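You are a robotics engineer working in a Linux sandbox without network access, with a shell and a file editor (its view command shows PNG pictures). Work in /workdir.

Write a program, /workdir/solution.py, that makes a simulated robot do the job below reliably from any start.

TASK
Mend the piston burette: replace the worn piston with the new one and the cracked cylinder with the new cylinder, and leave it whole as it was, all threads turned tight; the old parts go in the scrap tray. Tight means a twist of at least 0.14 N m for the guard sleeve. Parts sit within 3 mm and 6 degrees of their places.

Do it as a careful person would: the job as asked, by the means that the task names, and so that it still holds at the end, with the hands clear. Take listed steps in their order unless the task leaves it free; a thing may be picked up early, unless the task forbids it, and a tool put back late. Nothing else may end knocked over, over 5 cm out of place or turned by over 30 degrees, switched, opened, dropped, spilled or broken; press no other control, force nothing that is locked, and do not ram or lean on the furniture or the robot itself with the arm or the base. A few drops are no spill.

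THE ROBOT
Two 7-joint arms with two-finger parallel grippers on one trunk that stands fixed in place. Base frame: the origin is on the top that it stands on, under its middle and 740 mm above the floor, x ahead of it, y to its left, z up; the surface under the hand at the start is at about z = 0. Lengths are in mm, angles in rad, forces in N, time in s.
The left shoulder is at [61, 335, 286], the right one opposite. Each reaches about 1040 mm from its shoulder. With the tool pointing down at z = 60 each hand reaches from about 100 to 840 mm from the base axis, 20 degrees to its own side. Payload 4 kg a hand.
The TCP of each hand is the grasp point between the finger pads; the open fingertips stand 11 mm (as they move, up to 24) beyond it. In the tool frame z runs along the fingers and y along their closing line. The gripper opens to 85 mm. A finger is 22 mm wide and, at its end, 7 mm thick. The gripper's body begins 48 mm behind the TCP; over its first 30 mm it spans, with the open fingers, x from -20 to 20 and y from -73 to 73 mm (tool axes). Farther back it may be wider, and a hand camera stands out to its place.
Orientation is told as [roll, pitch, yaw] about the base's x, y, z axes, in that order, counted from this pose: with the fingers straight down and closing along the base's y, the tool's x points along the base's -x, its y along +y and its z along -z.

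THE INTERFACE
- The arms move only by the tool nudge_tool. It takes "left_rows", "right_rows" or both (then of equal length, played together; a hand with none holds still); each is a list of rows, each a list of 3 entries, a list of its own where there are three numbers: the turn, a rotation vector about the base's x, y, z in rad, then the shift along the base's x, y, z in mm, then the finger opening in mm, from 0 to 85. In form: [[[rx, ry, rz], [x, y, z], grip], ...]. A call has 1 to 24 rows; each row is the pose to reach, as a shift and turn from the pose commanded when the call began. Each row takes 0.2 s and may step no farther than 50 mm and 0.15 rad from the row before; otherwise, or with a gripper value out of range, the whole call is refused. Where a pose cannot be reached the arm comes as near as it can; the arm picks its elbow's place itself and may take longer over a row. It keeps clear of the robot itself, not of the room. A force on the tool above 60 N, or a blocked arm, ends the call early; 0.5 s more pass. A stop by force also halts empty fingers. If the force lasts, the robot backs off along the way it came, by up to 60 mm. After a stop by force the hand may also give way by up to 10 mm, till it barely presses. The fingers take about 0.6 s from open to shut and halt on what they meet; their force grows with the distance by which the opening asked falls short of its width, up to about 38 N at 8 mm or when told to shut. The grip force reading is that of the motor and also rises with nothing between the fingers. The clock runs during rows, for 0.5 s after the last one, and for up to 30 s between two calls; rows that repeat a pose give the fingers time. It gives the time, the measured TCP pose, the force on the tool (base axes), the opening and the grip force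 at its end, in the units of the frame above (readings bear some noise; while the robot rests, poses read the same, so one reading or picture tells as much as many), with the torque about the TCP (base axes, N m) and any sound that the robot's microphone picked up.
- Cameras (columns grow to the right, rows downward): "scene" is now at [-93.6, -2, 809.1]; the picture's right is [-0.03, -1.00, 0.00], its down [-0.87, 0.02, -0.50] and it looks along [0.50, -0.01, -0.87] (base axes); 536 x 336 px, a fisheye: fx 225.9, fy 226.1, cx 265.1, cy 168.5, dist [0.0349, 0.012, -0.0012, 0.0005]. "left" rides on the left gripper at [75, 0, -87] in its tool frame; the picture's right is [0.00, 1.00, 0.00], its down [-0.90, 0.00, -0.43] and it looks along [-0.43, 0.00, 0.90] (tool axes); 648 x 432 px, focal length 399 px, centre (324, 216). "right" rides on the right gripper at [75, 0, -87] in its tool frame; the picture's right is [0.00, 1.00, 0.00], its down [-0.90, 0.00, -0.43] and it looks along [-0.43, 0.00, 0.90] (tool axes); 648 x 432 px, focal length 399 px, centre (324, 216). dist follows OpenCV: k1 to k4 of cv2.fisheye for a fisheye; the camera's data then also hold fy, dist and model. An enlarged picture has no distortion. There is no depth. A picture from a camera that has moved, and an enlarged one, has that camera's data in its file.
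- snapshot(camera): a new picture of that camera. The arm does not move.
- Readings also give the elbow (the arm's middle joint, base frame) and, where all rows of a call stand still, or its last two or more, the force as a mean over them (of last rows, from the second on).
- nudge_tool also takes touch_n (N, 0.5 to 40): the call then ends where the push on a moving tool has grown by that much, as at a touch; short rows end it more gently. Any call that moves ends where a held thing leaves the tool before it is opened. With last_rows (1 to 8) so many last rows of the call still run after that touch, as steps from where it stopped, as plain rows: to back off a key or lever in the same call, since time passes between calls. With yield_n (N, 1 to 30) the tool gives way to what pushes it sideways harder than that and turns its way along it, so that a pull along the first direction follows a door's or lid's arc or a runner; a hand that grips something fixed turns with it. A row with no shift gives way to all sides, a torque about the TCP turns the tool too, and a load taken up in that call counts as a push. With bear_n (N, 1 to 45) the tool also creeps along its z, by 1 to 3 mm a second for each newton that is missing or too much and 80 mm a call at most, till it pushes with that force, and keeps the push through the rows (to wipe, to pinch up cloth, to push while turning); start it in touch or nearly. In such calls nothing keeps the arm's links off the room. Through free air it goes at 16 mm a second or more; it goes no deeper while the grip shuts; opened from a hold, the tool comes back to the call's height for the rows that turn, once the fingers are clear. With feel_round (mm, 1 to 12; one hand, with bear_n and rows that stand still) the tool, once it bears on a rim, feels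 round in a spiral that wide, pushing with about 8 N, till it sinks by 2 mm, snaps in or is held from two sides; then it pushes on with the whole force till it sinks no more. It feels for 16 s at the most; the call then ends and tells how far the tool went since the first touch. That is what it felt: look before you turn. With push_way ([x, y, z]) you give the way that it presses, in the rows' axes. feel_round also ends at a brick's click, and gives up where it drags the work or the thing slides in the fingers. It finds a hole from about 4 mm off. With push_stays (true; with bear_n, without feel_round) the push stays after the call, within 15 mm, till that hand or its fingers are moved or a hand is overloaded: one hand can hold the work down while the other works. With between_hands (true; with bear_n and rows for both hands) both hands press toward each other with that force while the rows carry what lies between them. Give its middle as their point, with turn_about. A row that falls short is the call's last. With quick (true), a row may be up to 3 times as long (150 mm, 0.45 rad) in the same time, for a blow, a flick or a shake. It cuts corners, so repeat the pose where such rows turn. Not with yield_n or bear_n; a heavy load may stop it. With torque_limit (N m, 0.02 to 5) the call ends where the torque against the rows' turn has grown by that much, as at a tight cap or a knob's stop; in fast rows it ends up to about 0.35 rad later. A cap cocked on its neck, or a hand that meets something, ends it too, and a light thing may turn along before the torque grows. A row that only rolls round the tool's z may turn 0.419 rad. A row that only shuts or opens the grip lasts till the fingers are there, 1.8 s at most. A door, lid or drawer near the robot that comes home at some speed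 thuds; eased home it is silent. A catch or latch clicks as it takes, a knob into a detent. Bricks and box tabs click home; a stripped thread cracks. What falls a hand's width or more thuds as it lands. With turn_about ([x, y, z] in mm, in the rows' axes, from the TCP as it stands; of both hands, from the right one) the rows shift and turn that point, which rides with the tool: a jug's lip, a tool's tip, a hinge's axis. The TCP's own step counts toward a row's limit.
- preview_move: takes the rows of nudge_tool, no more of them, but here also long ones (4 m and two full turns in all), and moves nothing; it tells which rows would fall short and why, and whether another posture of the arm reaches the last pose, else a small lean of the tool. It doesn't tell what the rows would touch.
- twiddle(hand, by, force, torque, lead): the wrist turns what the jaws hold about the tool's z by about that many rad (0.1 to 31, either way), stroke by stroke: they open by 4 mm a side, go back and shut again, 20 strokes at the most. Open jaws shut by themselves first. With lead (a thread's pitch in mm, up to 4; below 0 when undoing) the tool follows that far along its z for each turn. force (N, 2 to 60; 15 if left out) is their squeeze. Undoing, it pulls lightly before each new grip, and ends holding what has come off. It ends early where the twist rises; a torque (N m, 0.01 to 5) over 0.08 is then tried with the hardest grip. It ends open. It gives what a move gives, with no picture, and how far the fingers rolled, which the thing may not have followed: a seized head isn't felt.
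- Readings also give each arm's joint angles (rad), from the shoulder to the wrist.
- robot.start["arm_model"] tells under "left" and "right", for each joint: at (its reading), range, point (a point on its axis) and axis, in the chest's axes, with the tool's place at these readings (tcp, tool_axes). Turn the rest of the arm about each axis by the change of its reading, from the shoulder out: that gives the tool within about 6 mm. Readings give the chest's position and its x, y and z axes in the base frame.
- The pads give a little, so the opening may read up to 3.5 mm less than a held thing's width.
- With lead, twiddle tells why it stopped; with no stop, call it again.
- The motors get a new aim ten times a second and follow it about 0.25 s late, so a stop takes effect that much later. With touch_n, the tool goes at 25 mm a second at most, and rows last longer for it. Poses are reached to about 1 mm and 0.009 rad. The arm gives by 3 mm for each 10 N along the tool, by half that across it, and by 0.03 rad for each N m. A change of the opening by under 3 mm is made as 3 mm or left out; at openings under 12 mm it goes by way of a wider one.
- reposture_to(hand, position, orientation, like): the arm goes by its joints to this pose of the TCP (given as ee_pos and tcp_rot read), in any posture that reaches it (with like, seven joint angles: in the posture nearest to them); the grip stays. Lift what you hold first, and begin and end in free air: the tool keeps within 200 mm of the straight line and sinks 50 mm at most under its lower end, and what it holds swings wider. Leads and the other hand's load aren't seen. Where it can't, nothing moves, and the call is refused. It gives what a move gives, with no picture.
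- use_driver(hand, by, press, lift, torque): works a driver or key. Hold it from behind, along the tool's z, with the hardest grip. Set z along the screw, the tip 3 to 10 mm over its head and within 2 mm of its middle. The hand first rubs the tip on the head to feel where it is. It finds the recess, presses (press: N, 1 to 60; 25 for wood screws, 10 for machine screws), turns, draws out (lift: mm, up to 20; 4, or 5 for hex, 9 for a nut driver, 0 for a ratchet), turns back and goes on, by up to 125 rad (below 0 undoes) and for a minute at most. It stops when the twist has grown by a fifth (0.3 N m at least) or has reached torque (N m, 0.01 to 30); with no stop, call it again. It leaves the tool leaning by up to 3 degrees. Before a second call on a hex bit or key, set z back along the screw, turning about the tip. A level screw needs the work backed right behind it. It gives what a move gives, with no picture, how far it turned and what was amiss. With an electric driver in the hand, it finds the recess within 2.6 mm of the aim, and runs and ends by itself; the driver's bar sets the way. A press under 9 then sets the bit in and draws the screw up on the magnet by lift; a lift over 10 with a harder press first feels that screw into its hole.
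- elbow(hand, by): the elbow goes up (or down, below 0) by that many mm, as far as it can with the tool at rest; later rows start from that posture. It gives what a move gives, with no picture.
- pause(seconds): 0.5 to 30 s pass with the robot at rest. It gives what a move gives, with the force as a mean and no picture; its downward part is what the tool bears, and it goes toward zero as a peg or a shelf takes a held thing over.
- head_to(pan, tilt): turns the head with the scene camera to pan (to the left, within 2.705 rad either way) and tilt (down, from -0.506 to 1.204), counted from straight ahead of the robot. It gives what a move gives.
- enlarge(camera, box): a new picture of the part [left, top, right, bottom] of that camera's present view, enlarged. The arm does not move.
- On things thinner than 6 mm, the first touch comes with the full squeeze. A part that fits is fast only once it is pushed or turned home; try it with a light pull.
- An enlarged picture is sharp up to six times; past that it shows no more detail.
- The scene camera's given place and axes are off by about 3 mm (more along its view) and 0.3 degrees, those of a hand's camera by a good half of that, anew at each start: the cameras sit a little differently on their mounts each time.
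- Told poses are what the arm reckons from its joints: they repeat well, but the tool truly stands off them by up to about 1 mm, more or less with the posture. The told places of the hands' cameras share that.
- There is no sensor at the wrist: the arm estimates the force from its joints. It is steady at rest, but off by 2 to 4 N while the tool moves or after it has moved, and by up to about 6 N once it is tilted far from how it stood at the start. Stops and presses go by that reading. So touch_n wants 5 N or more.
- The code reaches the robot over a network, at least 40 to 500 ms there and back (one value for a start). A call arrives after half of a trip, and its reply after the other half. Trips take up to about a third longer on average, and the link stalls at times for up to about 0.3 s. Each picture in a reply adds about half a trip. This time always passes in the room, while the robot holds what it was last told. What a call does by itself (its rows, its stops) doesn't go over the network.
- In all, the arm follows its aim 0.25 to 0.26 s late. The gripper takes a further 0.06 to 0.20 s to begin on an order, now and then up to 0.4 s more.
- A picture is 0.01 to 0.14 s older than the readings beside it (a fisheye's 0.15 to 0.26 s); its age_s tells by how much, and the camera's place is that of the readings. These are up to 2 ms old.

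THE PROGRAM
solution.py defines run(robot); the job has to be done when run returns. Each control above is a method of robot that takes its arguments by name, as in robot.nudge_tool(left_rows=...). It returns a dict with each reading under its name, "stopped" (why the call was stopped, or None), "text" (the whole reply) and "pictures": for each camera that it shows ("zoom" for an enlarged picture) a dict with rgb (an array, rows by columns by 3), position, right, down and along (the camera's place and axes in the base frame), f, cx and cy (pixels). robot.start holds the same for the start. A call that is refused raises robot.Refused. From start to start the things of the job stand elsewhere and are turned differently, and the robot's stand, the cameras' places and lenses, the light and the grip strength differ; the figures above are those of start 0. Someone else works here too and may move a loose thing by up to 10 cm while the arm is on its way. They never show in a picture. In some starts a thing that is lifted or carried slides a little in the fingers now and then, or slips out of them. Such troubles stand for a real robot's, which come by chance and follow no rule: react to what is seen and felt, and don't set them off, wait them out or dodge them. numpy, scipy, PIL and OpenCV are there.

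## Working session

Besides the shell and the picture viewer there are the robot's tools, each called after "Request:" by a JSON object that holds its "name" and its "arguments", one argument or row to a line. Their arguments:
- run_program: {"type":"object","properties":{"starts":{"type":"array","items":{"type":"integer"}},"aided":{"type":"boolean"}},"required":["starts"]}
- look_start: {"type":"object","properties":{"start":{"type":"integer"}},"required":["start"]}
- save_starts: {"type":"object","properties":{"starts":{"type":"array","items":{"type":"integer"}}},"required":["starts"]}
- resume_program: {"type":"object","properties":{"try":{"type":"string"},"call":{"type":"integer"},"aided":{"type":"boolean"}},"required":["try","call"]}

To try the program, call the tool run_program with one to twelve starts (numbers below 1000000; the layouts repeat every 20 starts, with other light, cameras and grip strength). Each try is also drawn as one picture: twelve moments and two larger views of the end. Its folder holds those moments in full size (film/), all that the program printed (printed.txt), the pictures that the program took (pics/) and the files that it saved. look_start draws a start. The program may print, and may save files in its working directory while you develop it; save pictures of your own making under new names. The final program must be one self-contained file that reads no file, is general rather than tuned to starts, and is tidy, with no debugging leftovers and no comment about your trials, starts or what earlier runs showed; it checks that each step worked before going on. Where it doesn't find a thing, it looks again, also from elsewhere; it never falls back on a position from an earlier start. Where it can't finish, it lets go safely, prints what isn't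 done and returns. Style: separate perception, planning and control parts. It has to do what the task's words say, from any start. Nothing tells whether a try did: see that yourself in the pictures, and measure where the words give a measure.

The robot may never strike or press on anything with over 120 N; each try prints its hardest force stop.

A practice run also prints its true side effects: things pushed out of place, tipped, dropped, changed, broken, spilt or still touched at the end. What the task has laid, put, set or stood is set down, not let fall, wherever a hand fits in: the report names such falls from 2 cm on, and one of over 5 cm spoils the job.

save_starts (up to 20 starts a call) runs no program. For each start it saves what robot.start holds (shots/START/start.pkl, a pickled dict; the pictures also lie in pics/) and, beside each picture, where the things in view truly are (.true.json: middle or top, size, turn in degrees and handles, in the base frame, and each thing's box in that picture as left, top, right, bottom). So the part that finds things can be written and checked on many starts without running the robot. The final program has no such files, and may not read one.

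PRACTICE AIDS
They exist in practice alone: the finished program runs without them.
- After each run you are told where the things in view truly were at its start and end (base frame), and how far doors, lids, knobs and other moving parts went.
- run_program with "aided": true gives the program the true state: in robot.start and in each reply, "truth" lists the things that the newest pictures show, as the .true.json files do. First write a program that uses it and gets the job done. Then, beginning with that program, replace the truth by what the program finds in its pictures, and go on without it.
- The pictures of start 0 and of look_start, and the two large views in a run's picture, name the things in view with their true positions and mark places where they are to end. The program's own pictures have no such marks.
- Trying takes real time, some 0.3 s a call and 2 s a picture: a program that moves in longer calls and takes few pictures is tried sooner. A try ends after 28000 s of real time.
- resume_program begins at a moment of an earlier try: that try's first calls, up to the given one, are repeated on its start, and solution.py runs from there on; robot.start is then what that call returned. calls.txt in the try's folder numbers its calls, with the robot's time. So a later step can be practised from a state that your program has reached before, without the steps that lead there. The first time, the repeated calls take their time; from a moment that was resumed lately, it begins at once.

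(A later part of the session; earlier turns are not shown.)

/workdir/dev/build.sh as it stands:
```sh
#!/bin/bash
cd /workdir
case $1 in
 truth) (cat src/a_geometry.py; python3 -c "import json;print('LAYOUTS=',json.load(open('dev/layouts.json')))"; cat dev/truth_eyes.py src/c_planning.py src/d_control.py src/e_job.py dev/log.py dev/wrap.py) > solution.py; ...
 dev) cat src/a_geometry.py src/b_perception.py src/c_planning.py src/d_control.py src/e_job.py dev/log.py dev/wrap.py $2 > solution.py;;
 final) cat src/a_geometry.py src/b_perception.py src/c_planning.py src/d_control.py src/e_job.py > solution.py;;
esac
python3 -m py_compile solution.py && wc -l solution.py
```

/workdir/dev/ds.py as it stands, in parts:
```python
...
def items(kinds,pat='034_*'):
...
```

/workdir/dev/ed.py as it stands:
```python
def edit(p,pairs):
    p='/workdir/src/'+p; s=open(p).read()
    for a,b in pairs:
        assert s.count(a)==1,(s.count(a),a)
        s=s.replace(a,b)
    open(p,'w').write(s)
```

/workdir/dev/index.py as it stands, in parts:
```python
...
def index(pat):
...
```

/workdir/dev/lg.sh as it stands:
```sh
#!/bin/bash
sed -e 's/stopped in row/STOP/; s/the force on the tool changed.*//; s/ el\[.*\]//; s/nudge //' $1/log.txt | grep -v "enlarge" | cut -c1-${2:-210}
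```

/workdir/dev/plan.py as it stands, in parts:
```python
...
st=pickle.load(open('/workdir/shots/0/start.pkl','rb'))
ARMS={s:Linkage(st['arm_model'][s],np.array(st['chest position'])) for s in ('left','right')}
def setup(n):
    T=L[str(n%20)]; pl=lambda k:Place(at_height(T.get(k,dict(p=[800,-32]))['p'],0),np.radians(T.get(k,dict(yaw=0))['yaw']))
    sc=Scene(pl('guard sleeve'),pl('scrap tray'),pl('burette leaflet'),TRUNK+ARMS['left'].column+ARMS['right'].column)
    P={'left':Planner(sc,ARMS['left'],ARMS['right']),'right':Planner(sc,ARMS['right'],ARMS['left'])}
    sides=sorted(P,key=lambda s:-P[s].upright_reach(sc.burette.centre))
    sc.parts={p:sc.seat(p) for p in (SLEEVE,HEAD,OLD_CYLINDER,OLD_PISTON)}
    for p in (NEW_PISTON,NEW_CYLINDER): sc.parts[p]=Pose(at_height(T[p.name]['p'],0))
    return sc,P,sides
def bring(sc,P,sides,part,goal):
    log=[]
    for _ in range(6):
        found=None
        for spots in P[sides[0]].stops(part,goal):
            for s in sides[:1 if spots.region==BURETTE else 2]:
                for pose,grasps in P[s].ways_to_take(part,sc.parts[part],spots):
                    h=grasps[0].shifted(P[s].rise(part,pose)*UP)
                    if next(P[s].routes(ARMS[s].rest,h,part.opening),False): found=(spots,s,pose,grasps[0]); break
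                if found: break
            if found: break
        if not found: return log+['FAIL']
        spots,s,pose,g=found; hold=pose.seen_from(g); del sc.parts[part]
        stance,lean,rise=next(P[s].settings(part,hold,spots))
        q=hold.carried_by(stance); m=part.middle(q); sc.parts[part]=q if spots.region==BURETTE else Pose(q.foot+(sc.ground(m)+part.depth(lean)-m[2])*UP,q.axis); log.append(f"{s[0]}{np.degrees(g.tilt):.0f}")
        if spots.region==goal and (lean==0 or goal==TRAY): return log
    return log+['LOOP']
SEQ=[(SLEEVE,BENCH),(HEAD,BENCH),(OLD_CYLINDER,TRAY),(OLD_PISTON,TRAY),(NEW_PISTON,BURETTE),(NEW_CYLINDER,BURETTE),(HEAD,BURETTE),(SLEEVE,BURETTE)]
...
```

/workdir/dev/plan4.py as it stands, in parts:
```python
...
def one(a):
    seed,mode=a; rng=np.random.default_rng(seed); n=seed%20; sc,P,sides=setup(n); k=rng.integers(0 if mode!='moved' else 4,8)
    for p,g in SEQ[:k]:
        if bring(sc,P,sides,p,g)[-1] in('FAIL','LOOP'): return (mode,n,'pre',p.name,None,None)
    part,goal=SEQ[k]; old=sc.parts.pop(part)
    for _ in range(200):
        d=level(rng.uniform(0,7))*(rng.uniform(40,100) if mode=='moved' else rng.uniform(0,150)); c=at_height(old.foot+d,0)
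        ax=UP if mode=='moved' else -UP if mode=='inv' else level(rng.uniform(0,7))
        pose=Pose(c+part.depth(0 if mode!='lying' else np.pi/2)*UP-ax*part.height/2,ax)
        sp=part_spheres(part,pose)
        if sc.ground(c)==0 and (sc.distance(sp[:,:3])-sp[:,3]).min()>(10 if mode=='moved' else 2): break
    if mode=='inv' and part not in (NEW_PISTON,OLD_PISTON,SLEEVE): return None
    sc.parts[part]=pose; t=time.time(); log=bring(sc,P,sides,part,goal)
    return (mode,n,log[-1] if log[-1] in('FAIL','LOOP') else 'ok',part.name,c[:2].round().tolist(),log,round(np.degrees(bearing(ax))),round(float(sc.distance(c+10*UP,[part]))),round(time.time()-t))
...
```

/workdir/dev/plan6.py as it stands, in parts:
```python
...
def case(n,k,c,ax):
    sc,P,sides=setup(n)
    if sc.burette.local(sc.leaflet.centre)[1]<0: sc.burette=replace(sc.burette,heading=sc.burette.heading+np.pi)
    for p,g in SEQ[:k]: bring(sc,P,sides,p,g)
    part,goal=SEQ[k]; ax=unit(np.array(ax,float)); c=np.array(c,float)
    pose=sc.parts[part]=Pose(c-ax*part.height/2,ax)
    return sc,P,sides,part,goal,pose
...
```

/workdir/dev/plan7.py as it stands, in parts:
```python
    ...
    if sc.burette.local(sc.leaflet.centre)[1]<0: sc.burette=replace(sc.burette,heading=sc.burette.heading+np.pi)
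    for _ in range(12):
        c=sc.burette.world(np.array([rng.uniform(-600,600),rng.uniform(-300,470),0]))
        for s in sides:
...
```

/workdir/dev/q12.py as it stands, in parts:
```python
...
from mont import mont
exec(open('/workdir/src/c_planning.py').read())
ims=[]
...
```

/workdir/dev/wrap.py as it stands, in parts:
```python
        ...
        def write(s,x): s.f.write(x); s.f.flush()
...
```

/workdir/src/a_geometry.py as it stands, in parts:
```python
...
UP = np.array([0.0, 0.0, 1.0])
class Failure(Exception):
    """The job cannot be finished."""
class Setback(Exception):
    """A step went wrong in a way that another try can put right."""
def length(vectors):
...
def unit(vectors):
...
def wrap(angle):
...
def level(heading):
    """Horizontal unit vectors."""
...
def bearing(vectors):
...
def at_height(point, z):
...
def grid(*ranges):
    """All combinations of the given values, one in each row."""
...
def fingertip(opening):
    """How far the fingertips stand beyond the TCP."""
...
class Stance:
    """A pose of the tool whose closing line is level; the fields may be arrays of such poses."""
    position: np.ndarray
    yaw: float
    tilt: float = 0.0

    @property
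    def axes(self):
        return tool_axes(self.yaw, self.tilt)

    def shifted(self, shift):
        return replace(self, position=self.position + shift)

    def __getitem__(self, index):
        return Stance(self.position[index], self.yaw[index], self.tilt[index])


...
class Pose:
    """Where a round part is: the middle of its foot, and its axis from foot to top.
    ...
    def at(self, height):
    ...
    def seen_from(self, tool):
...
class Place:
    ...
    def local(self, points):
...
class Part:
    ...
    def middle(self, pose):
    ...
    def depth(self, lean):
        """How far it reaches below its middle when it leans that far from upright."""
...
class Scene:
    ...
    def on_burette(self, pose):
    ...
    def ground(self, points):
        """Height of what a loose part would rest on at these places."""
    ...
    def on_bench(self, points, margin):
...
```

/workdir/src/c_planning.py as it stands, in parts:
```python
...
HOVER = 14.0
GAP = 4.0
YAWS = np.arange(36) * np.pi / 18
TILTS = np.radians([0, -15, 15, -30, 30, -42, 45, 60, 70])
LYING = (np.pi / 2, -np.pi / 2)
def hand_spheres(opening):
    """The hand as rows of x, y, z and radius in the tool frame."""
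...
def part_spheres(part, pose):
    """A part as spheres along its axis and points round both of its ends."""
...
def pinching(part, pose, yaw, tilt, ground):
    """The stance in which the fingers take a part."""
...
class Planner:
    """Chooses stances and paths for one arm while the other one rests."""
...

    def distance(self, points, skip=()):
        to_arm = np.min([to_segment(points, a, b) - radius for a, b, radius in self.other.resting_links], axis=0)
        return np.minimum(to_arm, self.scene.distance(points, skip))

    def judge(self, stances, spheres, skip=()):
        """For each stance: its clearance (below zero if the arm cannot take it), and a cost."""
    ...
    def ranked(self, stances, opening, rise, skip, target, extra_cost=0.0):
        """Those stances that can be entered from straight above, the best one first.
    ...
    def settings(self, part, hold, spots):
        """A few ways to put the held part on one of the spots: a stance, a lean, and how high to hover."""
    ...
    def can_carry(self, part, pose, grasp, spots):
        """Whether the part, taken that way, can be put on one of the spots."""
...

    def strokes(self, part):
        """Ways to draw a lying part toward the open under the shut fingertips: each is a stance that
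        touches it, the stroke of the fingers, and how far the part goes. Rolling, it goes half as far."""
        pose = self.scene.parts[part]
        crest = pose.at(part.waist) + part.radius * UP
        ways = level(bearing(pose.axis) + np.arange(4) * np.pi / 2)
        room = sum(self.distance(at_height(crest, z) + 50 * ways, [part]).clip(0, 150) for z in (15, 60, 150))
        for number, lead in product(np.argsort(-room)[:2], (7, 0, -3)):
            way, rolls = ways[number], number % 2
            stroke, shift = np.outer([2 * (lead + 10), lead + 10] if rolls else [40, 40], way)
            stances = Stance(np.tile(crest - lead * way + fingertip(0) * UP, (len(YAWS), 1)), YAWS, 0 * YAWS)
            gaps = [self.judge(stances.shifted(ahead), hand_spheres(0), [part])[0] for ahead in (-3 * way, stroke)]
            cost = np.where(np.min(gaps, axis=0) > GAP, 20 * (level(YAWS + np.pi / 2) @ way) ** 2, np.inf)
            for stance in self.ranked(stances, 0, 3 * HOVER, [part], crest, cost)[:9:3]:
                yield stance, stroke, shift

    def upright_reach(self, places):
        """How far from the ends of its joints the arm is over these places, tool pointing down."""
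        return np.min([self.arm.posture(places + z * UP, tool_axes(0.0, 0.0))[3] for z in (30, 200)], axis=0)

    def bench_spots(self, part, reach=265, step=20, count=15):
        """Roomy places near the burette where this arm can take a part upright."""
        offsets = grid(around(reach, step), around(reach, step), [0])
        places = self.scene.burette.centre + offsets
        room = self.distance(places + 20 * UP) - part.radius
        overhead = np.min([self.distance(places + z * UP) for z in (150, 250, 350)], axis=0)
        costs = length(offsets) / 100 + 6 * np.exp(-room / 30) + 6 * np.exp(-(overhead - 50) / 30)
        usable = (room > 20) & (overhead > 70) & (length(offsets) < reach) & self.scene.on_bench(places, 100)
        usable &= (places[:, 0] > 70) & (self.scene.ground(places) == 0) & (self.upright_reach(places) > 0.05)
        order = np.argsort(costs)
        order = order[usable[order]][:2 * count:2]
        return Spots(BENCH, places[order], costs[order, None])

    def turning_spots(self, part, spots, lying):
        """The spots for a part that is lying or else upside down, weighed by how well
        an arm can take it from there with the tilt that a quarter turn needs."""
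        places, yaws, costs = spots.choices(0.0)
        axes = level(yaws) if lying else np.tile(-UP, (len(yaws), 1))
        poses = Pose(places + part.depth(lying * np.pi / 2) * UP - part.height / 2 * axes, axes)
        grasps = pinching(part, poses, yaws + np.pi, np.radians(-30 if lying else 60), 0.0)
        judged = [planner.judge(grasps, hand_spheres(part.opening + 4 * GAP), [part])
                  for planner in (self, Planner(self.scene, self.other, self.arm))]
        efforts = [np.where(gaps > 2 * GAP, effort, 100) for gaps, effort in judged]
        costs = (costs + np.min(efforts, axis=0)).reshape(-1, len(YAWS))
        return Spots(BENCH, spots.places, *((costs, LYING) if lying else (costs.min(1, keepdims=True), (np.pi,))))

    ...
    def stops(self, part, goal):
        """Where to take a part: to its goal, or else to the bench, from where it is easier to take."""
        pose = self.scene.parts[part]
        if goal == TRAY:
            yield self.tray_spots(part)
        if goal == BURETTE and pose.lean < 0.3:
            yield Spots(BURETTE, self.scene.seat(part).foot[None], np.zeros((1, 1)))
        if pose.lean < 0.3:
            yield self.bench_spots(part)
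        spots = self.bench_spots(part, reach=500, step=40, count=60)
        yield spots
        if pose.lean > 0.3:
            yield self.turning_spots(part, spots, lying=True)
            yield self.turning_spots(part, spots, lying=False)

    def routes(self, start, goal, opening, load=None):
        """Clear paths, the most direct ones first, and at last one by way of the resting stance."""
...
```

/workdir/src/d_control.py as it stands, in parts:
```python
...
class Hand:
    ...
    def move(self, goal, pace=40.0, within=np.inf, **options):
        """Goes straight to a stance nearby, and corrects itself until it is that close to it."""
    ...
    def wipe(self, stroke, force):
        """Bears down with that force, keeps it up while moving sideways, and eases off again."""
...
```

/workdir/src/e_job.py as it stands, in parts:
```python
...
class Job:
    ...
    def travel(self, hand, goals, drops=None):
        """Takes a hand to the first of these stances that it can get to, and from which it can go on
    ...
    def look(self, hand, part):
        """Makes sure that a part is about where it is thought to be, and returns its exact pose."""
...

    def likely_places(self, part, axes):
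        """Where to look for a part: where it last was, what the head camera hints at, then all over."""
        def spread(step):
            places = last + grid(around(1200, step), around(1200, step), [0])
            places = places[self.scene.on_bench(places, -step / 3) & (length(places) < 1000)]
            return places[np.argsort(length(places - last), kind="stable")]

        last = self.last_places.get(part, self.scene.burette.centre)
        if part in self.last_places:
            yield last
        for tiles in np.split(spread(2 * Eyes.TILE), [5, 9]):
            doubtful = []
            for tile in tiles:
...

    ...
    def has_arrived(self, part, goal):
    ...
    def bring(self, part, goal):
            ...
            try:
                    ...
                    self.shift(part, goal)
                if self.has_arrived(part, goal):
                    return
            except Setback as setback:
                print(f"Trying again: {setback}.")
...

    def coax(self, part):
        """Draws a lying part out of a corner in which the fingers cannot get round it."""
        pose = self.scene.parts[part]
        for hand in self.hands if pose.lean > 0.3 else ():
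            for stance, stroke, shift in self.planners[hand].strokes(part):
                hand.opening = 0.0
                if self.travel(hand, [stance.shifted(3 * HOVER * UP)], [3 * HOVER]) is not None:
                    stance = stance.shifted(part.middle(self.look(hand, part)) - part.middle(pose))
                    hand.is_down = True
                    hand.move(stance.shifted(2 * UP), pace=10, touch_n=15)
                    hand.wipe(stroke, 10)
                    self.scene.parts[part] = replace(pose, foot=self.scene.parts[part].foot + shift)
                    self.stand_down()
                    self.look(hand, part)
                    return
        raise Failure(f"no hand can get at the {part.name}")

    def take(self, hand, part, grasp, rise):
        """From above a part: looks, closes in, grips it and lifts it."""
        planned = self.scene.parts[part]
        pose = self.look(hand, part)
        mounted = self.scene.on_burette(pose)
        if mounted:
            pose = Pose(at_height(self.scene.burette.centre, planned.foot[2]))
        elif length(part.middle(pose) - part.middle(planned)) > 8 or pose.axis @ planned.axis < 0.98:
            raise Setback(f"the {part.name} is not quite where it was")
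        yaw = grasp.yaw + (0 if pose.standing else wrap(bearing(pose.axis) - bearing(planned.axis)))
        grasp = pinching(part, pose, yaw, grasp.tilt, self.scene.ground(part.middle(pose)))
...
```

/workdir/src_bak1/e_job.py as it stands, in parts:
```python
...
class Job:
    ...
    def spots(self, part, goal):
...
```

```bash
cd /workdir; dev/lg.sh $(ls -d runs/*_start60 | tail -1) 150 | sed -n 5,50p
```

```text
{'cracked cylinder': [218.0, -218.0, 4.0], 'new cylinder': [216.0, -9.0, 49.0], 'guard sleeve': [87.0, -120.0, 0.0]}
  #6 l22  t749.9 [664.7, 271.3, 178.4] [-0.002, -0.264, -1.564] F[-1.3, 0.9, 1.5] Mz-0.04 w85.3 g0.0 j7 -1.449
  EYE spot valve head -0.0 NONE truth [91.0, -166.0, 13.0] [-0.0]
  #9 l22  t759.8 [540.0, 329.8, 600.6] [-0.003, 0.899, 3.138] F[-1.0, 1.9, 0.9] Mz-0.43 w85.3 g0.1 j7 -0.04
  EYE glimpse valve head -0.0 NONE truth [91.0, -166.0, 13.0] all [] 
  EYE glimpse valve head -0.0 NONE truth [91.0, -166.0, 13.0] all [] 
  EYE glimpse valve head 0.0 NONE truth [91.0, -166.0, 13.0] all [] 
  EYE glimpse valve head -0.0 NONE truth [91.0, -166.0, 13.0] all [] 
  EYE glimpse valve head -0.0 NONE truth [91.0, -166.0, 13.0] all [] 
  EYE glimpse valve head -0.0 NONE truth [91.0, -166.0, 13.0] all [] 
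  EYE glimpse valve head 0.0 NONE truth [91.0, -166.0, 13.0] all [] 
  EYE glimpse valve head 0.02 NONE truth [91.0, -166.0, 13.0] all [] 
  EYE glimpse valve head 0.28 [  88.7 -167.    12.6] [ 0.11  0.85 -0.51] err [-2.3 -1.  -0.4] tilt 121 all [0.58, 0.44, 0.28] 
  #20 l15  t806.2 [324.6, 67.5, 378.3] [-0.002, 0.286, 3.136] F[-0.8, 1.6, 1.2] Mz-0.14 w85.3 g0.1 j7 -1.026
  #21 l14  t809.7 [132.3, -166.7, 179.5] [0.004, -0.262, -3.14] F[-0.1, 1.2, 1.3] Mz-0.1 w85.3 g0.1 j7 -1.522
  EYE spot valve head 0.82 [  91.7 -165.9   12.6] [ 0.09  0.86 -0.51] err [ 0.7  0.1 -0.4] tilt 121 [0.95, 0.82]
  #25 l24  t822.5 [510.8, 293.9, 570.3] [0.007, 0.817, -3.134] F[-1.8, 2.4, -1.7] Mz-0.41 w0.0 g30.2 j7 -0.18
  #26 l23  t828.5 [463.2, 52.5, 396.4] [-0.002, 0.534, 2.502] F[-0.6, 1.6, -0.3] Mz-0.27 w0.0 g30.6 j7 0.056
  #27 l23  t834.6 [98.4, -170.2, 94.6] [0.004, 0.002, 1.576] F[-0.5, 0.7, -0.9] Mz-0.15 w0.0 g30.2 j7 -0.195
  EYE sight valve head 1.06 [  90.8 -166.3   12.6] [ 0.09  0.86 -0.51] err [-0.2 -0.3 -0.4] tilt 121 [1.06, 0.23]
  #29 l6 {'touch_n': 15} t838.5 [97.1, -170.6, 54.3] [-0.002, -0.002, 1.571] F[0.0, 1.3, -1.0] Mz-0.09 w0.0 g30.7 j7 -0.22
  #30 l24 {'bear_n': 10} t844.0 [63.2, -170.1, 51.7] [-0.002, 0.009, 1.571] F[-0.1, -1.0, 7.7] Mz-0.11 w0.0 g30.3 j7 -0.288
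  #31 l8 {'bear_n': 2} t846.3 [63.8, -166.5, 51.6] [-0.002, 0.0, 1.571] F[-0.8, 1.0, -0.3] Mz-0.06 w0.0 g30.3 j7 -0.286
  #32 l4  t847.8 [63.2, -167.2, 96.4] [-0.002, 0.0, 1.571] F[0.4, 0.5, -1.2] Mz-0.01 w0.0 g30.4 j7 -0.26
  EYE sight valve head 0.36 [  70.1 -168.2   12.6] [-0.18  0.85 -0.5 ] err [-4.9 -2.2 -1.4] tilt 90 [0.36, 0.22]
  #35 l4  t851.4 [77.5, -170.3, 94.7] [-0.003, -0.002, 1.224] F[-0.9, 0.3, 1.0] Mz-0.04 w0.0 g30.1 j7 0.051
  EYE sight valve head 0.35 [  67.5 -167.6   12.7] [ 0.12  0.87 -0.49] err [-7.5 -1.6 -1.3] tilt 90 [0.35, 0.2]
  #37 l7 {'touch_n': 15} t855.3 [75.2, -169.6, 55.1] [-0.003, -0.002, 1.224] F[0.7, 1.3, 0.5] Mz0.01 w0.0 g30.5 j7 0.016
  #38 l24 {'bear_n': 10} t860.8 [41.2, -177.9, 52.1] [0.002, 0.003, 1.215] F[-0.1, 0.7, 9.9] Mz-0.06 w0.0 g29.9 j7 -0.031
  #39 l8 {'bear_n': 2} t863.1 [41.2, -177.5, 51.9] [0.002, 0.002, 1.217] F[0.0, 0.6, 4.6] Mz-0.04 w0.0 g29.8 j7 -0.03
  #40 l4  t864.6 [41.8, -177.3, 95.8] [0.004, 0.002, 1.217] F[-0.3, 1.8, 0.6] Mz-0.03 w0.0 g30.6 j7 0.0
  EYE sight valve head 0.22 NONE truth [54.0, -170.0, 17.0] [0.22, 0.17]
Trying again: the valve head is not where it was.
  #42 l2  t872.6 [78.5, -169.6, 94.2] [-0.004, -0.002, 1.226] F[0.3, 0.1, 1.1] Mz-0.04 w0.0 g30.1 j7 0.051
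  #43 l4  t874.1 [65.8, -167.5, 96.0] [0.003, 0.0, 1.522] F[0.1, -0.5, 0.2] Mz-0.01 w0.0 g30.5 j7 -0.208
  #44 l2  t876.9 [98.5, -169.2, 93.3] [0.004, -0.001, 1.571] F[0.3, -0.1, 0.0] Mz-0.13 w0.0 g29.8 j7 -0.185
  #45 l24  t883.1 [461.2, 52.4, 395.1] [-0.004, 0.529, 2.506] F[-1.9, 1.2, -0.1] Mz-0.19 w0.0 g29.8 j7 0.04
  #46 l23  t889.2 [510.5, 294.4, 570.0] [0.005, 0.822, -3.135] F[-2.1, 2.5, -1.1] Mz-0.55 w0.0 g30.4 j7 -0.176
  #47 l23  t894.5 [133.4, -165.3, 180.3] [-0.005, -0.255, -3.142] F[0.2, -0.6, 0.6] Mz-0.09 w0.0 g30.3 j7 -1.525
  #49 l15  t899.2 [347.8, 95.9, 401.2] [0.001, 0.347, -3.138] F[0.3, 0.6, -0.1] Mz-0.18 w0.0 g30.6 j7 -0.923
  #50 l14  t903.5 [539.8, 329.7, 600.3] [0.003, 0.897, -3.14] F[-2.7, 1.8, -2.0] Mz-0.43 w0.0 g30.5 j7 -0.037
  #52 r21  t910.2 [215.1, -241.6, 395.3] [0.004, 0.098, -1.379] F[1.5, -1.1, -1.2] Mz0.11 w85.3 g0.0 j7 1.381
  #53 r21  t915.1 [-38.7, -171.1, 161.9] [-0.004, -0.527, -0.005] F[0.5, -0.2, -1.8] Mz0.09 w85.3 g0.1 j7 1.244
  EYE spot valve head 0.55 [  57.4 -167.3   13.8] [0.68 0.73 0.  ] err [ 3.4  2.7 -3.2] tilt 60 [0.77, 0.55]
  #57 r21  t930.9 [215.8, -241.2, 395.9] [0.0, 0.103, -1.386] F[0.1, 0.1, 0.7] Mz-0.11 w85.3 g0.1 j7 1.353
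  #58 r21  t935.8 [540.4, -329.9, 600.2] [0.0, 0.901, -3.138] F[-0.5, -1.3, -1.5] Mz0.12 w85.3 g0.0 j7 0.002
```

```bash
cd /workdir; python3 - <<'E'
import sys,re; sys.path.insert(0,'dev')
from ed import edit
s=open('src/c_planning.py').read(); a=s.index('    def strokes(self'); b=s.index('    def upright_reach')
s=s[:a]+'''    def effort(self, part, poses, yaws, tilts):
        """How hard it is for the better placed arm to pinch a part in each of these poses."""
        grasps = pinching(part, poses, yaws, tilts, 0.0)
        judged = [planner.judge(grasps, hand_spheres(part.opening + 4 * GAP), [part])
                  for planner in (self, Planner(self.scene, self.other, self.arm))]
        return np.min([np.where(gaps > 2 * GAP, cost, HOPELESS) for gaps, cost in judged], axis=0)

    def ways_out(self, part):
        """The directions in which a lying part can slide or roll to where it is easy to pinch, the best first."""
        pose = self.scene.parts[part]
        turns, distances, flips, tilts = grid(np.arange(4) * np.pi / 2, (20, 40, 70), (0, np.pi), TILTS).T
        ways, sliding = level(bearing(pose.axis) + turns), np.abs(np.cos(turns))
        moved = Pose(pose.foot + distances[:, None] * ways, np.tile(pose.axis, (len(ways), 1)))
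        costs = self.effort(part, moved, bearing(pose.axis) + flips, tilts) + distances / 10 + 3 * sliding
        ahead = part.middle(pose) + (8 + part.depth(np.pi / 2 * (1 - sliding)))[:, None] * ways
        costs = np.where(self.distance(ahead, [part]) > GAP, costs, HOPELESS).reshape(4, -1).min(1)
        return [ways[number * len(ways) // 4] for number in np.argsort(costs) if costs[number] < HOPELESS]

    def strokes(self, part):
        """Ways to draw a lying part out under the shut fingertips: a stance that touches it, and a stroke.
        A rolling part falls behind the fingers by half of the stroke, and has to stay under them."""
        pose = self.scene.parts[part]
        crest, spheres = pose.at(part.waist) + (part.radius + fingertip(0)) * UP, hand_spheres(0)
        for way, lead in product(self.ways_out(part), (7, 0, -3)):
            stroke = 2 * (lead + 10) * way
            stances = Stance(np.tile(crest - lead * way, (len(YAWS), 1)), YAWS, 0 * YAWS)
            gaps = np.min([self.judge(stances.shifted(shift), spheres, [part])[0] for shift in (-3 * way, stroke)], 0)
            costs = np.where(gaps > GAP, 20 * (level(YAWS + np.pi / 2) @ way) ** 2, np.inf)
            for stance in self.ranked(stances, 0, 3 * HOVER, [part], part.middle(pose), costs)[:9:3]:
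                yield stance, stroke

'''+s[b:]
open('src/c_planning.py','w').write(s)
edit('c_planning.py',[("""        grasps = pinching(part, poses, yaws + np.pi, np.radians(-30 if lying else 60), 0.0)
        judged = [planner.judge(grasps, hand_spheres(part.opening + 4 * GAP), [part])
                  for planner in (self, Planner(self.scene, self.other, self.arm))]
        efforts = [np.where(gaps > 2 * GAP, effort, 100) for gaps, effort in judged]
        costs = (costs + np.min(efforts, axis=0)).reshape(-1, len(YAWS))
""","""        costs = costs + self.effort(part, poses, yaws + np.pi, np.radians(-30 if lying else 60))
        costs = costs.reshape(-1, len(YAWS))
"""),("GAP = 4.0\n","GAP = 4.0\nHOPELESS = 100.0\n")])
s=open('src/e_job.py').read(); a=s.index('    def coax(self'); b=s.index('    def take(self')
s=s[:a]+'''    def coax(self, part):
        """Draws a lying part out of a corner in which the fingers cannot get round it."""
        planned, rise = self.scene.parts[part], 3 * HOVER
        for hand in self.hands if planned.lean > 0.3 else ():
            for stance, stroke in self.planners[hand].strokes(part):
                hand.opening = 0.0
                if self.travel(hand, [stance.shifted(rise * UP)], [rise]) is not None:
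                    error = part.middle(self.look_closely(hand, part)) - part.middle(planned)
                    del self.scene.parts[part]
                    hand.is_down = True
                    hand.move(stance.shifted(error + 2 * UP), pace=10, touch_n=15)
                    hand.wipe(stroke, 10)
                    return
        raise Failure(f"no hand can get at the {part.name}")

'''+s[b:]
open('src/e_job.py','w').write(s)
edit('e_job.py',[("""        planned = self.scene.parts[part]
        pose = self.look(hand, part)
        mounted = self.scene.on_burette(pose)
        if mounted:
            pose = Pose(at_height(self.scene.burette.centre, planned.foot[2]))
        elif length(part.middle(pose) - part.middle(planned)) > 8 or pose.axis @ planned.axis < 0.98:
            raise Setback(f"the {part.name} is not quite where it was")
""","""        planned = self.scene.parts[part]
        pose = self.confirm(hand, part)
        mounted = self.scene.on_burette(pose)
"""),
("self.look_closely(hand, part)","self.confirm(hand, part)"),
("""    def likely_places(self""","""    def confirm(self, hand, part):
        \"\"\"The exact pose of a part, provided that what was planned for it still holds.\"\"\"
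        planned, pose = self.scene.parts[part], self.look(hand, part)
        if self.scene.on_burette(pose):
            return Pose(at_height(self.scene.burette.centre, planned.foot[2]))
        if length(part.middle(pose) - part.middle(planned)) > 8 or pose.axis @ planned.axis < 0.98:
            raise Setback(f"the {part.name} is not quite where it was")
        return pose

    def likely_places(self"""),
("""                if self.has_arrived(part, goal):
                    return
""","""                if part in self.scene.parts and self.has_arrived(part, goal):
                    return
""")])
E
cd dev; python3 - <<'E'
s=open('plan.py').read()
s=s.replace("""    for _ in range(6):
        found=None""","""    for _ in range(12):
        found=None""").replace("""        if not found: return log+['FAIL']
""","""        if not found:
            pose=sc.parts[part]
            k=next(((s,st,k) for s in sides if pose.lean>.3 for st,k in P[s].strokes(part) if next(P[s].routes(ARMS[s].rest,st.shifted(42*UP),0.),False)),None)
            if k is None: return log+['FAIL']
            slide=abs(unit(k[2])@pose.axis)>.5; sc.parts[part]=Pose(pose.foot+k[2]*(1 if slide else .5),pose.axis); log.append(k[0][0]+('slide' if slide else 'roll')); continue
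""").replace("""    P={'left'""","""    if sc.burette.local(sc.leaflet.centre)[1]<0: sc.burette=replace(sc.burette,heading=sc.burette.heading+np.pi)
    P={'left'""")
open('plan.py','w').write(s)
s=open('plan4.py').read()
s=s.replace("rng.uniform(0,150))","rng.uniform(0,150 if seed%2 else 350))").replace("if sc.ground(c)==0 and (sc.distance(sp[:,:3])-sp[:,3]).min()>(10 if mode=='moved' else 2): break","if sc.ground(c)==0 and sc.on_bench(c,10) and (10 if mode=='moved' else 2)<(sc.distance(sp[:,:3])-sp[:,3]).min()<(25 if mode=='lying' else 1e9): break")
open('plan4.py','w').write(s)
E
python3 plan6.py | grep -E "^   \["; time python3 plan4.py 100 lying | cut -c1-200
```

```text
   ['lroll', 'lroll', 'lroll', 'lroll', 'l45', 'l0']
   ['rroll', 'rroll', 'rroll', 'r-15', 'r0']
   ['rroll', 'rroll', 'r0', 'l-15']
   ['l0']
   ['r-15', 'r-30', 'r0']
Counter({('lying', 'ok'): 84, ('lying', 'FAIL'): 13, ('lying', 'LOOP'): 3})
Counter({2: 37, 3: 22, 1: 13, 4: 8, 5: 2, 6: 2}) max t 24
('lying', 3, 'FAIL', 'valve head', [78.0, 240.0], ['FAIL'], -127, 45, 1)
('lying', 10, 'FAIL', 'valve head', [235.0, 149.0], ['FAIL'], -84, 22, 0)
('lying', 13, 'FAIL', 'guard sleeve', [156.0, 89.0], ['FAIL'], 164, 27, 0)
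('lying', 4, 'FAIL', 'worn piston', [589.0, -180.0], ['FAIL'], 18, 21, 1)
('lying', 14, 'LOOP', 'guard sleeve', [101.0, 42.0], ['rroll', 'rroll', 'lroll', 'rroll', 'lroll', 'rroll', 'lroll', 'rroll', 'lroll', 'rroll', 'lroll', 'rroll', 'LOOP'], -137, 52, 24)
('lying', 16, 'FAIL', 'worn piston', [393.0, -13.0], ['FAIL'], 57, 30, 1)
('lying', 18, 'FAIL', 'valve head', [63.0, -50.0], ['FAIL'], -166, 26, 1)
('lying', 0, 'FAIL', 'new piston', [334.0, -61.0], ['FAIL'], -104, 18, 1)
('lying', 2, 'LOOP', 'guard sleeve', [292.0, -28.0], ['rslide', 'r0', 'r0', 'r0', 'r0', 'r0', 'r0', 'r0', 'r0', 'r0', 'r0', 'r0', 'LOOP'], 91, 39, 9)
('lying', 3, 'LOOP', 'new piston', [116.0, 171.0], ['rroll', 'r0', 'r0', 'r0', 'r0', 'r0', 'r0', 'r0', 'r0', 'r0', 'r0', 'r0', 'LOOP'], 40, 39, 13)
('lying', 4, 'FAIL', 'new piston', [53.0, 69.0], ['FAIL'], -82, 32, 1)
('lying', 6, 'FAIL', 'guard sleeve', [35.0, 211.0], ['FAIL'], 41, 75, 9)
('lying', 8, 'FAIL', 'worn piston', [74.0, -10.0], ['FAIL'], 71, 20, 1)
('lying', 17, 'FAIL', 'guard sleeve', [102.0, 226.0], ['FAIL'], 32, 54, 1)
('lying', 4, 'FAIL', 'new cylinder', [829.0, 66.0], ['FAIL'], -5, 37, 1)
('lying', 10, 'FAIL', 'new cylinder', [40.0, 66.0], ['FAIL'], 168, 22, 1)
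real	3m6.682s
user	6m2.229s
sys	0m1.264s
```

```bash
cd /workdir/dev; cat > plan8.py <<'E'
from plan import *
def mk(seed,mode='lying'):
    rng=np.random.default_rng(seed); n=seed%20; sc,P,sides=setup(n); k=rng.integers(0,8)
    for p,g in SEQ[:k]: bring(sc,P,sides,p,g)
    part,goal=SEQ[k]; old=sc.parts.pop(part)
    for _ in range(200):
        d=level(rng.uniform(0,7))*rng.uniform(0,150 if seed%2 else 350); c=at_height(old.foot+d,0)
        ax=level(rng.uniform(0,7))
        pose=Pose(c+part.depth(np.pi/2)*UP-ax*part.height/2,ax); sp=part_spheres(part,pose)
        if sc.ground(c)==0 and sc.on_bench(c,10) and 2<(sc.distance(sp[:,:3])-sp[:,3]).min()<25: break
    sc.parts[part]=pose
    return sc,P,sides,part,goal,pose,c
if __name__=='__main__':
  want={(10,235),(13,156),(4,589),(16,393),(0,334),(4,829),(2,292),(3,116),(3,78)}
  for seed in range(100):
    if seed%20 not in {w[0] for w in want}: continue
    sc,P,sides,part,goal,pose,c=mk(seed)
    if (seed%20,round(c[0])) not in want: continue
    print(seed,part.name,c.round(),'bur',sc.burette.local(c).round(),'tray',sc.tray.local(c).round(),'leaf',sc.leaflet.local(c).round(),'ax',(pose.axis@sc.burette.axes).round(1),[(p.name[:7],round(length((q.foot-c)[:2]))) for p,q in sc.parts.items() if p!=part and length((q.foot-c)[:2])<110])
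    crest=pose.at(part.waist)+(part.radius+24)*UP
    print('    ways',[(w@sc.burette.axes).round(1)[:2].tolist() for w in P[sides[0]].ways_out(part)],'gap',[[P[s].judge(Stance(np.tile(crest,(36,1)),YAWS,0*YAWS+t),hand_spheres(0),[part])[0].max().round() for t in (0,-.26,.26)] for s in sides])
E
python3 plan8.py | sed 's/np.float64//g'
```

```text
3 valve head [ 78. 240.   0.] bur [-140. -130.    0.] tray [-390. -140.    0.] leaf [-217. -371.    0.] ax [ 0.8 -0.6  0. ] []
    ways [[0.6, 0.8], [0.8, -0.6]] gap [[(-1.0), (11.0), (-1.0)], [(-1.0), (-1.0), (-1.0)]]
10 valve head [235. 149.   0.] bur [ 1. 77.  0.] tray [-249.   67.    0.] leaf [ -75. -199.    0.] ax [1.  0.1 0. ] [('guard s', 108), ('new pis', 77), ('new cyl', 77)]
    ways [] gap [[(10.0), (10.0), (10.0)], [(-1.0), (10.0), (-1.0)]]
13 guard sleeve [156.  89.   0.] bur [111.  -2.   0.] tray [-139.  -12.    0.] leaf [ -54. -291.    0.] ax [-0.3 -1.   0. ] []
    ways [] gap [[(45.0), (45.0), (45.0)], [(45.0), (45.0), (44.0)]]
24 worn piston [ 589. -180.    0.] bur [  39. -138.    0.] tray [-211. -148.    0.] leaf [ 103. -446.    0.] ax [1.  0.3 0. ] [('guard s', 46)]
    ways [[1.0, 0.3], [0.3, -1.0]] gap [[(3.0), (4.0), (4.0)], [(-1.0), (4.0), (4.0)]]
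36 worn piston [393. -13.   0.] bur [13. 85.  0.] tray [-237.   75.    0.] leaf [  -2. -157.    0.] ax [-0.8  0.5  0. ] [('valve h', 110)]
    ways [] gap [[(17.0), (16.0), (16.0)], [(17.0), (16.0), (16.0)]]
40 new piston [334. -61.   0.] bur [ 61. 126.   0.] tray [-189.  116.    0.] leaf [  16. -121.    0.] ax [ 1.  -0.2  0. ] [('valve h', 104)]
    ways [] gap [[(18.0), (17.0), (17.0)], [(18.0), (17.0), (17.0)]]
42 guard sleeve [292. -28.   0.] bur [ 78. 134.   0.] tray [-172.  124.    0.] leaf [-112. -144.    0.] ax [-1. -0.  0.] []
    ways [[1.0, 0.0]] gap [[(53.0), (53.0), (53.0)], [(53.0), (53.0), (51.0)]]
43 new piston [116. 171.   0.] bur [-71. -92.   0.] tray [-321. -102.    0.] leaf [-153. -326.    0.] ax [-0.6  0.8  0. ] [('new cyl', 99), ('valve h', 58)]
    ways [[-0.8, -0.6], [0.6, -0.8], [-0.6, 0.8]] gap [[(25.0), (26.0), (26.0)], [(-1.0), (-1.0), (-1.0)]]
84 new cylinder [829.  66.   0.] bur [279. 108.   0.] tray [29. 98.  0.] leaf [ 352. -209.    0.] ax [ 1.  -0.1  0. ] [('worn pi', 80)]
    ways [[0.1, 1.0], [1.0, -0.1]] gap [[(-1.0), (-1.0), (-1.0)], [(-1.0), (-1.0), (-1.0)]]
```

```bash
cd /workdir; python3 - <<'E'
import sys,re; sys.path.insert(0,'dev')
from ed import edit
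edit('c_planning.py',[("""        judged = [planner.judge(grasps, hand_spheres(part.opening + 4 * GAP), [part])
                  for planner in (self, Planner(self.scene, self.other, self.arm))]
        return np.min([np.where(gaps > 2 * GAP, cost, HOPELESS) for gaps, cost in judged], axis=0)
""","""        gaps, costs = np.stack([planner.judge(grasps, hand_spheres(part.opening + 2), [part])
                                for planner in (self, Planner(self.scene, self.other, self.arm))], 1)
        return np.where(gaps > GAP + 1, costs + 30 * (gaps < 4 * GAP), HOPELESS).min(0)
"""),("(20, 40, 70), (0, np.pi)","(15, 30, 50, 80, 130), (0, np.pi)")])
E
cd dev; cat > plan9.py <<'E'
from plan8 import *
for seed in (42,43):
    sc,P,sides,part,goal,pose,c=mk(seed)
    import plan
    for it in range(5):
        log=bring1(sc,P,sides,part,goal) if 0 else None
        src=open('plan.py').read().split('def bring')[1].split('SEQ=')[0].replace('range(12)','range(1)'); exec('def b1'+src)
        print(seed,b1(sc,P,sides,part,goal),part.middle(sc.parts[part]).round(),sc.parts[part].axis.round(1))
E
python3 plan9.py
```

```text
42 ['rslide', 'LOOP'] [293. -62.  25.] [-0.  1.  0.]
42 ['r0', 'LOOP'] [318. 250.  25.] [ 1. -0.  0.]
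42 ['r0', 'LOOP'] [278. -30.  25.] [-0.2 -1.   0. ]
42 ['r0', 'LOOP'] [318. 250.  25.] [1. 0. 0.]
42 ['r0', 'LOOP'] [278. -30.  25.] [-0.2 -1.   0. ]
43 ['rroll', 'LOOP'] [105. 184.  10.] [0.8 0.6 0. ]
43 ['r0', 'LOOP'] [ 408. -340.   10.] [-1.   0.2  0. ]
43 ['r0', 'LOOP'] [248. -20.  10.] [ 0.3 -0.9  0. ]
43 ['r0', 'LOOP'] [208. 220.  10.] [-0.8 -0.6  0. ]
43 ['r0', 'LOOP'] [248. -20.  10.] [ 0.3 -0.9  0. ]
```

```bash
cd /workdir/dev; cat >> plan9.py <<'E'
        if it in(1,2):
            pose=sc.parts[part]; spots=P[sides[0]].bench_spots(part,reach=500,step=40,count=60)
            for s in sides:
                o=[]
                for tilt in TILTS:
                    for f in (0,np.pi):
                        g=P[s].grasps(part,pose,np.array([bearing(pose.axis)+f]),tilt)
                        if g:
                            hold=pose.seen_from(g[0]); o.append((round(np.degrees(tilt)),round(f),round(np.degrees(wrap(np.arctan2(hold.axis[0],-hold.axis[2])))),len(list(P[s].settings(part,hold,spots))),P[s].can_carry(part,pose,g[0],spots)))
                print('    ',s,len(spots.places),[x for x in o if abs(x[2])<80])
E
python3 plan9.py | cut -c1-250
```

```text
42 ['rslide', 'LOOP'] [293. -62.  25.] [-0.  1.  0.]
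42 ['r0', 'LOOP'] [318. 250.  25.] [ 1. -0.  0.]
     right 3 [(-15, 3, 75, 0, False), (15, 0, -75, 0, False)]
     left 3 [(-15, 3, 75, 0, False), (-30, 3, 60, 0, False), (-42, 3, 48, 0, False)]
42 ['r0', 'LOOP'] [278. -30.  25.] [-0.2 -1.   0. ]
     right 8 []
     left 8 [(-15, 3, 75, 0, False), (-30, 3, 60, 0, False), (-42, 3, 48, 0, False)]
42 ['r0', 'LOOP'] [318. 250.  25.] [1. 0. 0.]
42 ['r0', 'LOOP'] [278. -30.  25.] [-0.2 -1.   0. ]
43 ['rroll', 'LOOP'] [105. 184.  10.] [0.8 0.6 0. ]
43 ['r0', 'LOOP'] [ 408. -340.   10.] [-1.   0.2  0. ]
     right 7 []
     left 7 [(-15, 3, 75, 0, False), (15, 0, -75, 0, False), (-30, 3, 60, 0, False), (30, 0, -60, 0, False)]
43 ['r0', 'LOOP'] [248. -20.  10.] [ 0.3 -0.9  0. ]
     right 6 []
     left 6 [(-15, 3, 75, 0, False), (-30, 3, 60, 0, False)]
43 ['r0', 'LOOP'] [208. 220.  10.] [-0.8 -0.6  0. ]
43 ['r0', 'LOOP'] [248. -20.  10.] [ 0.3 -0.9  0. ]
```

```bash
cd /workdir/dev; cat > plan10.py <<'E'
from plan import *
for n in (2,3,4):
    sc,P,sides=setup(n); p=P[sides[0]]; o=P[sides[1]]; print(n,sides[0],sc.burette.centre,sc.leaflet.centre)
    for x in range(880,-1,-40):
        row=''
        for y in range(680,-700,-40):
            q=np.array([[x,y,0.]]); room=p.distance(q+20*UP)[0]-13; over=min(p.distance(q+z*UP)[0] for z in (150,250,350))
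            a,b=p.upright_reach(q)[0]>.05,o.upright_reach(q)[0]>.05
            row+=' ' if not sc.on_bench(q,0)[0] else '#' if room<20 or sc.ground(q)[0] else ',' if not sc.on_bench(q,100)[0] else '^' if over<70 else 'B' if a and b else 'M' if a else 'o' if b else '.'
        if row.strip(): print(f'{x:4}',row)
E
python3 plan10.py
```

```text
2 right [158.  50.   0.] [465. -87.   0.]
 600 ,,,,,,,,,,,,,,,,,,,######,,,,,,,   
 560 ,,,,,,,,,,,,,,,,#########,,,,,,,   
 520 ,,,ooooooooo^#############^MMM,,   
 480 ,,,ooooooooo^#############^MMM,,   
 440 ,,,ooooooooo^#############MMMM,,   
 400 ,,,ooooo..oBB^###########..MMM,,   
 360 ,,,oo......MM^########oo......,,   
 320 ,,,o......MMM^#####Booooo.....,,   
 280 ,,,.......MMMMM#BBBoooooo.....,,   
 240 ,,,......MM##M####oo#####o....,,   
 200 ,,,.....^^M##M#####o#####o....,,   
 160 ,,,....^^^^^M######o#####^^^..,,   
 120 ,,,...^^#####M#####o#######^^.,,   
  80 ,,,...^####^#M####^^########^.,,   
  40 ,,,...^####^^MM^###^ooo^####^.,,   
   0 ,,,...^^###^^MM#####ooo^###^^.,,   
3 right [208. 100.   0.] [424. -15.   0.]
 680 ###############################    
 640 ,,,,,,,,,,,,,,,,,,,,,,,,,,,,,,,    
 600 ,,,,,,,,,,,,,,,,,,,,,,,,,,,,,,,    
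 560 ,,ooooooooo^######^^^^^^^MMM,,,    
 520 ,,ooooooooo^############^MMM,,,    
 480 ,,ooooooooo^############^MMM,,,    
 440 ,,ooooooooo^############^MMM,,,    
 400 ,,oooooo..o^############^..M,,,    
 360 ,,ooo.....^#############^...,,,    
 320 ,,oo......MM############^...,,,    
 280 ,,o.......MMM####BB#####o...,,,    
 240 ,,.......MMM######o#####oo..,,,    
 200 ,,......^##M######o#####oo..,,,    
 160 ,,.....^^##^M####Bo#####^^^^,,,    
 120 ,,....^^###^^M^^^^^oooo^###^,,,    
  80 ,,....^####^^MM^^#^^ooo^####,,,    
  40 ,,....^####^^#M^###^ooo^####,,,    
   0 ,,....^^###^########ooo^###^,,,    
4 right [550. -42.   0.] [470. 262.   0.]
 880        ,,.......#####....,,,       
 840        ,,.......#####....,,,       
 800        ,,.......#####....,,,       
 760        ,,...^...#####....,,,       
 720        ,,^####..#####.MMM,,,       
 680        #######oo...MMMMMM,,,       
 640        #######ooo###MMMMM,,,       
 600        #######o######MMMM,,,       
 560        #######B######MMMM,,,       
 520        #######BB#####BMMM,,,       
 480        ,######BB#####BBMM,,,       
 440        ,######BBBB#BBBBMM,,,       
 400        ,######BBBBBBBBBBM,,,       
 360        ,######BBBBBBBBoo.,,,       
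 320        ,######MBBBBBooooo,,,       
 280        ,######MM#BBoooooo,,,       
 240        ,######MM##ooooooo,,,       
 200        ,,^^^^^MMMBooooooo,,,       
 160        ,,^^^MMMMMBoooooo^,,,       
 120        ,###^^MMM^^^oooo^###,       
  80        ####^^MM^^#^^ooo^####       
  40        ####^^MM^###^ooo^####       
   0        ,###,,,,#####,,,,###,       
```

```bash
cd /workdir; python3 - <<'E'
import sys,re; sys.path.insert(0,'dev')
from ed import edit
edit('c_planning.py',[("""        order = order[usable[order]][:2 * count:2]
""","""        order = order[usable[order]][:2 * count:2 if usable.sum() > count else 1]
"""),
("""        if pose.lean > 0.3:
            yield self.turning_spots(part, spots, lying=True)
""","""        if pose.lean > 0.3:
            yield self.partner.bench_spots(part, reach=700, step=40, count=60)
            yield self.turning_spots(part, spots, lying=True)
"""),
("""        gaps, costs = np.stack([planner.judge(grasps, hand_spheres(part.opening + 2), [part])
                                for planner in (self, Planner(self.scene, self.other, self.arm))], 1)
""","""        spheres = hand_spheres(part.opening + 2)
        gaps, costs = np.stack([planner.judge(grasps, spheres, [part]) for planner in (self, self.partner)], 1)
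"""),
("""    def distance(self, points, skip=()):
        to_arm""","""    @property
    def partner(self):
        return Planner(self.scene, self.other, self.arm)

    def distance(self, points, skip=()):
        to_arm""")])
E
cd dev; python3 plan.py | cut -c1-120; time python3 plan4.py 100 lying | cut -c1-200
```

```text
0 left [[129, 129], [101, 87]] l0 l0 l0 l0 l0 l-15,l0 l0 l0 2s
1 left [[95, 104], [117, 121]] l0 l0 l0 l0 l-30,l0 l-15,l0 l0 l0 3s
2 right [[65, 54], [94, 93]] r0 r0 r-15 r-30 r-15,r0 r0 r0 r0 3s
3 right [[57, 62], [90, 79]] r0 r0 r0 r-15 r0 r-15,r0 r0 r0 3s
4 right [[134, 133], [115, 128]] r0 r0 r-15 r-30 r0 r0 r0 r0 2s
5 right [[92, 56], [116, 116]] r0 r0 r0 r-15 r0 r0 r0 r0 5s
6 right [[41, 53], [136, 138]] r0 r0 r0 r-15 r-15,r0 r0 r0 r0 4s
7 left [[132, 121], [63, 59]] l0 l0 l0 l0 l0 l-30,l0 l0 l0 2s
8 right [[123, 114], [42, 59]] r0 r0 r0 r-15 r0 r-15,r0 r0 r0 2s
9 right [[108, 93], [107, 99]] r0 r0 r0 r-15 r0 r0 r0 r0 2s
10 right [[95, 88], [39, 45]] r0 r0 r0 r-15 r0 r-30,r0 r0 r0 4s
11 right [[104, 131], [36, 67]] r0 r0 r0 r-15 r0 r-15,r0 r0 r0 2s
12 right [[108, 133], [101, 67]] r0 r0 r0 r-15 r0 r0 r0 r0 2s
13 right [[1, 57], [83, 86]] r0 r0 r0 r-15 l-42,r0 r0 r0 r0 3s
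14 left [[134, 137], [103, 106]] l0 l0 l0 l0 l0 l-15,l0 l0 l0 2s
15 left [[142, 106], [133, 133]] l0 l0 l0 l0 l-15,l0 l0 l0 l0 2s
16 left [[120, 124], [128, 113]] l0 l0 l0 l0 l-15,l0 l0 l0 l0 2s
17 right [[67, 55], [32, 91]] r0 r0 r0 r-15 r0 r-15,r0 r0 r0 2s
18 left [[143, 140], [104, 94]] l0 l0 l0 l0 l0 l-15,l0 l0 l0 2s
19 right [[157, 152], [116, 129]] r0 r0 r-15 r-30 r0 r0 r0 r0 2s
Counter({('lying', 'ok'): 91, ('lying', 'FAIL'): 9})
Counter({2: 37, 3: 25, 1: 13, 4: 10, 5: 4, 6: 2}) max t 39
('lying', 3, 'FAIL', 'valve head', [78.0, 240.0], ['FAIL'], -127, 45, 1)
('lying', 4, 'FAIL', 'worn piston', [589.0, -180.0], ['FAIL'], 18, 21, 1)
('lying', 18, 'FAIL', 'valve head', [63.0, -50.0], ['FAIL'], -166, 26, 1)
('lying', 4, 'FAIL', 'new piston', [53.0, 69.0], ['FAIL'], -82, 32, 1)
('lying', 6, 'FAIL', 'guard sleeve', [35.0, 211.0], ['FAIL'], 41, 75, 9)
('lying', 8, 'FAIL', 'worn piston', [74.0, -10.0], ['FAIL'], 71, 20, 1)
('lying', 17, 'FAIL', 'guard sleeve', [102.0, 226.0], ['FAIL'], 32, 54, 1)
('lying', 4, 'FAIL', 'new cylinder', [829.0, 66.0], ['FAIL'], -5, 37, 1)
('lying', 10, 'FAIL', 'new cylinder', [40.0, 66.0], ['FAIL'], 168, 22, 1)
real	3m59.925s
user	7m45.869s
sys	0m1.916s
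```

```bash
cd /workdir; cat dev/probe.py dev/inject.py > dev/_x.py; dev/build.sh dev dev/_x.py; cat dev/end.py
```

```text
1860 solution.py
import sys,glob,re
for r in sorted(glob.glob(f'/workdir/runs/{sys.argv[1]}_*')):
    L=open(r+'/log.txt').read().split('\n')
    sc=[(float(m.group(2)),m.group(1)) for l in L for m in [re.match(r'  EYE ((?:sight|spot|grip) \D+) ([\d.-]+) ',l)] if m]
    errs=[(max(abs(float(x)) for x in m.group(2).split()),m.group(1)) for l in L for m in [re.match(r'  EYE ((?:sight|spot|grip) \D+) .* err \[(.*?)\]',l)] if m]
    print(r[-7:],'low',sorted(sc)[:2],'err',sorted(errs)[-1:], 'press',[re.search(r'\] \[',l) and l.split('] [')[0].split(', ')[-1] for l in L if "'bear_n': 2," in l],'|',' / '.join(l[:70] for l in L if l[:1].isupper()))
```

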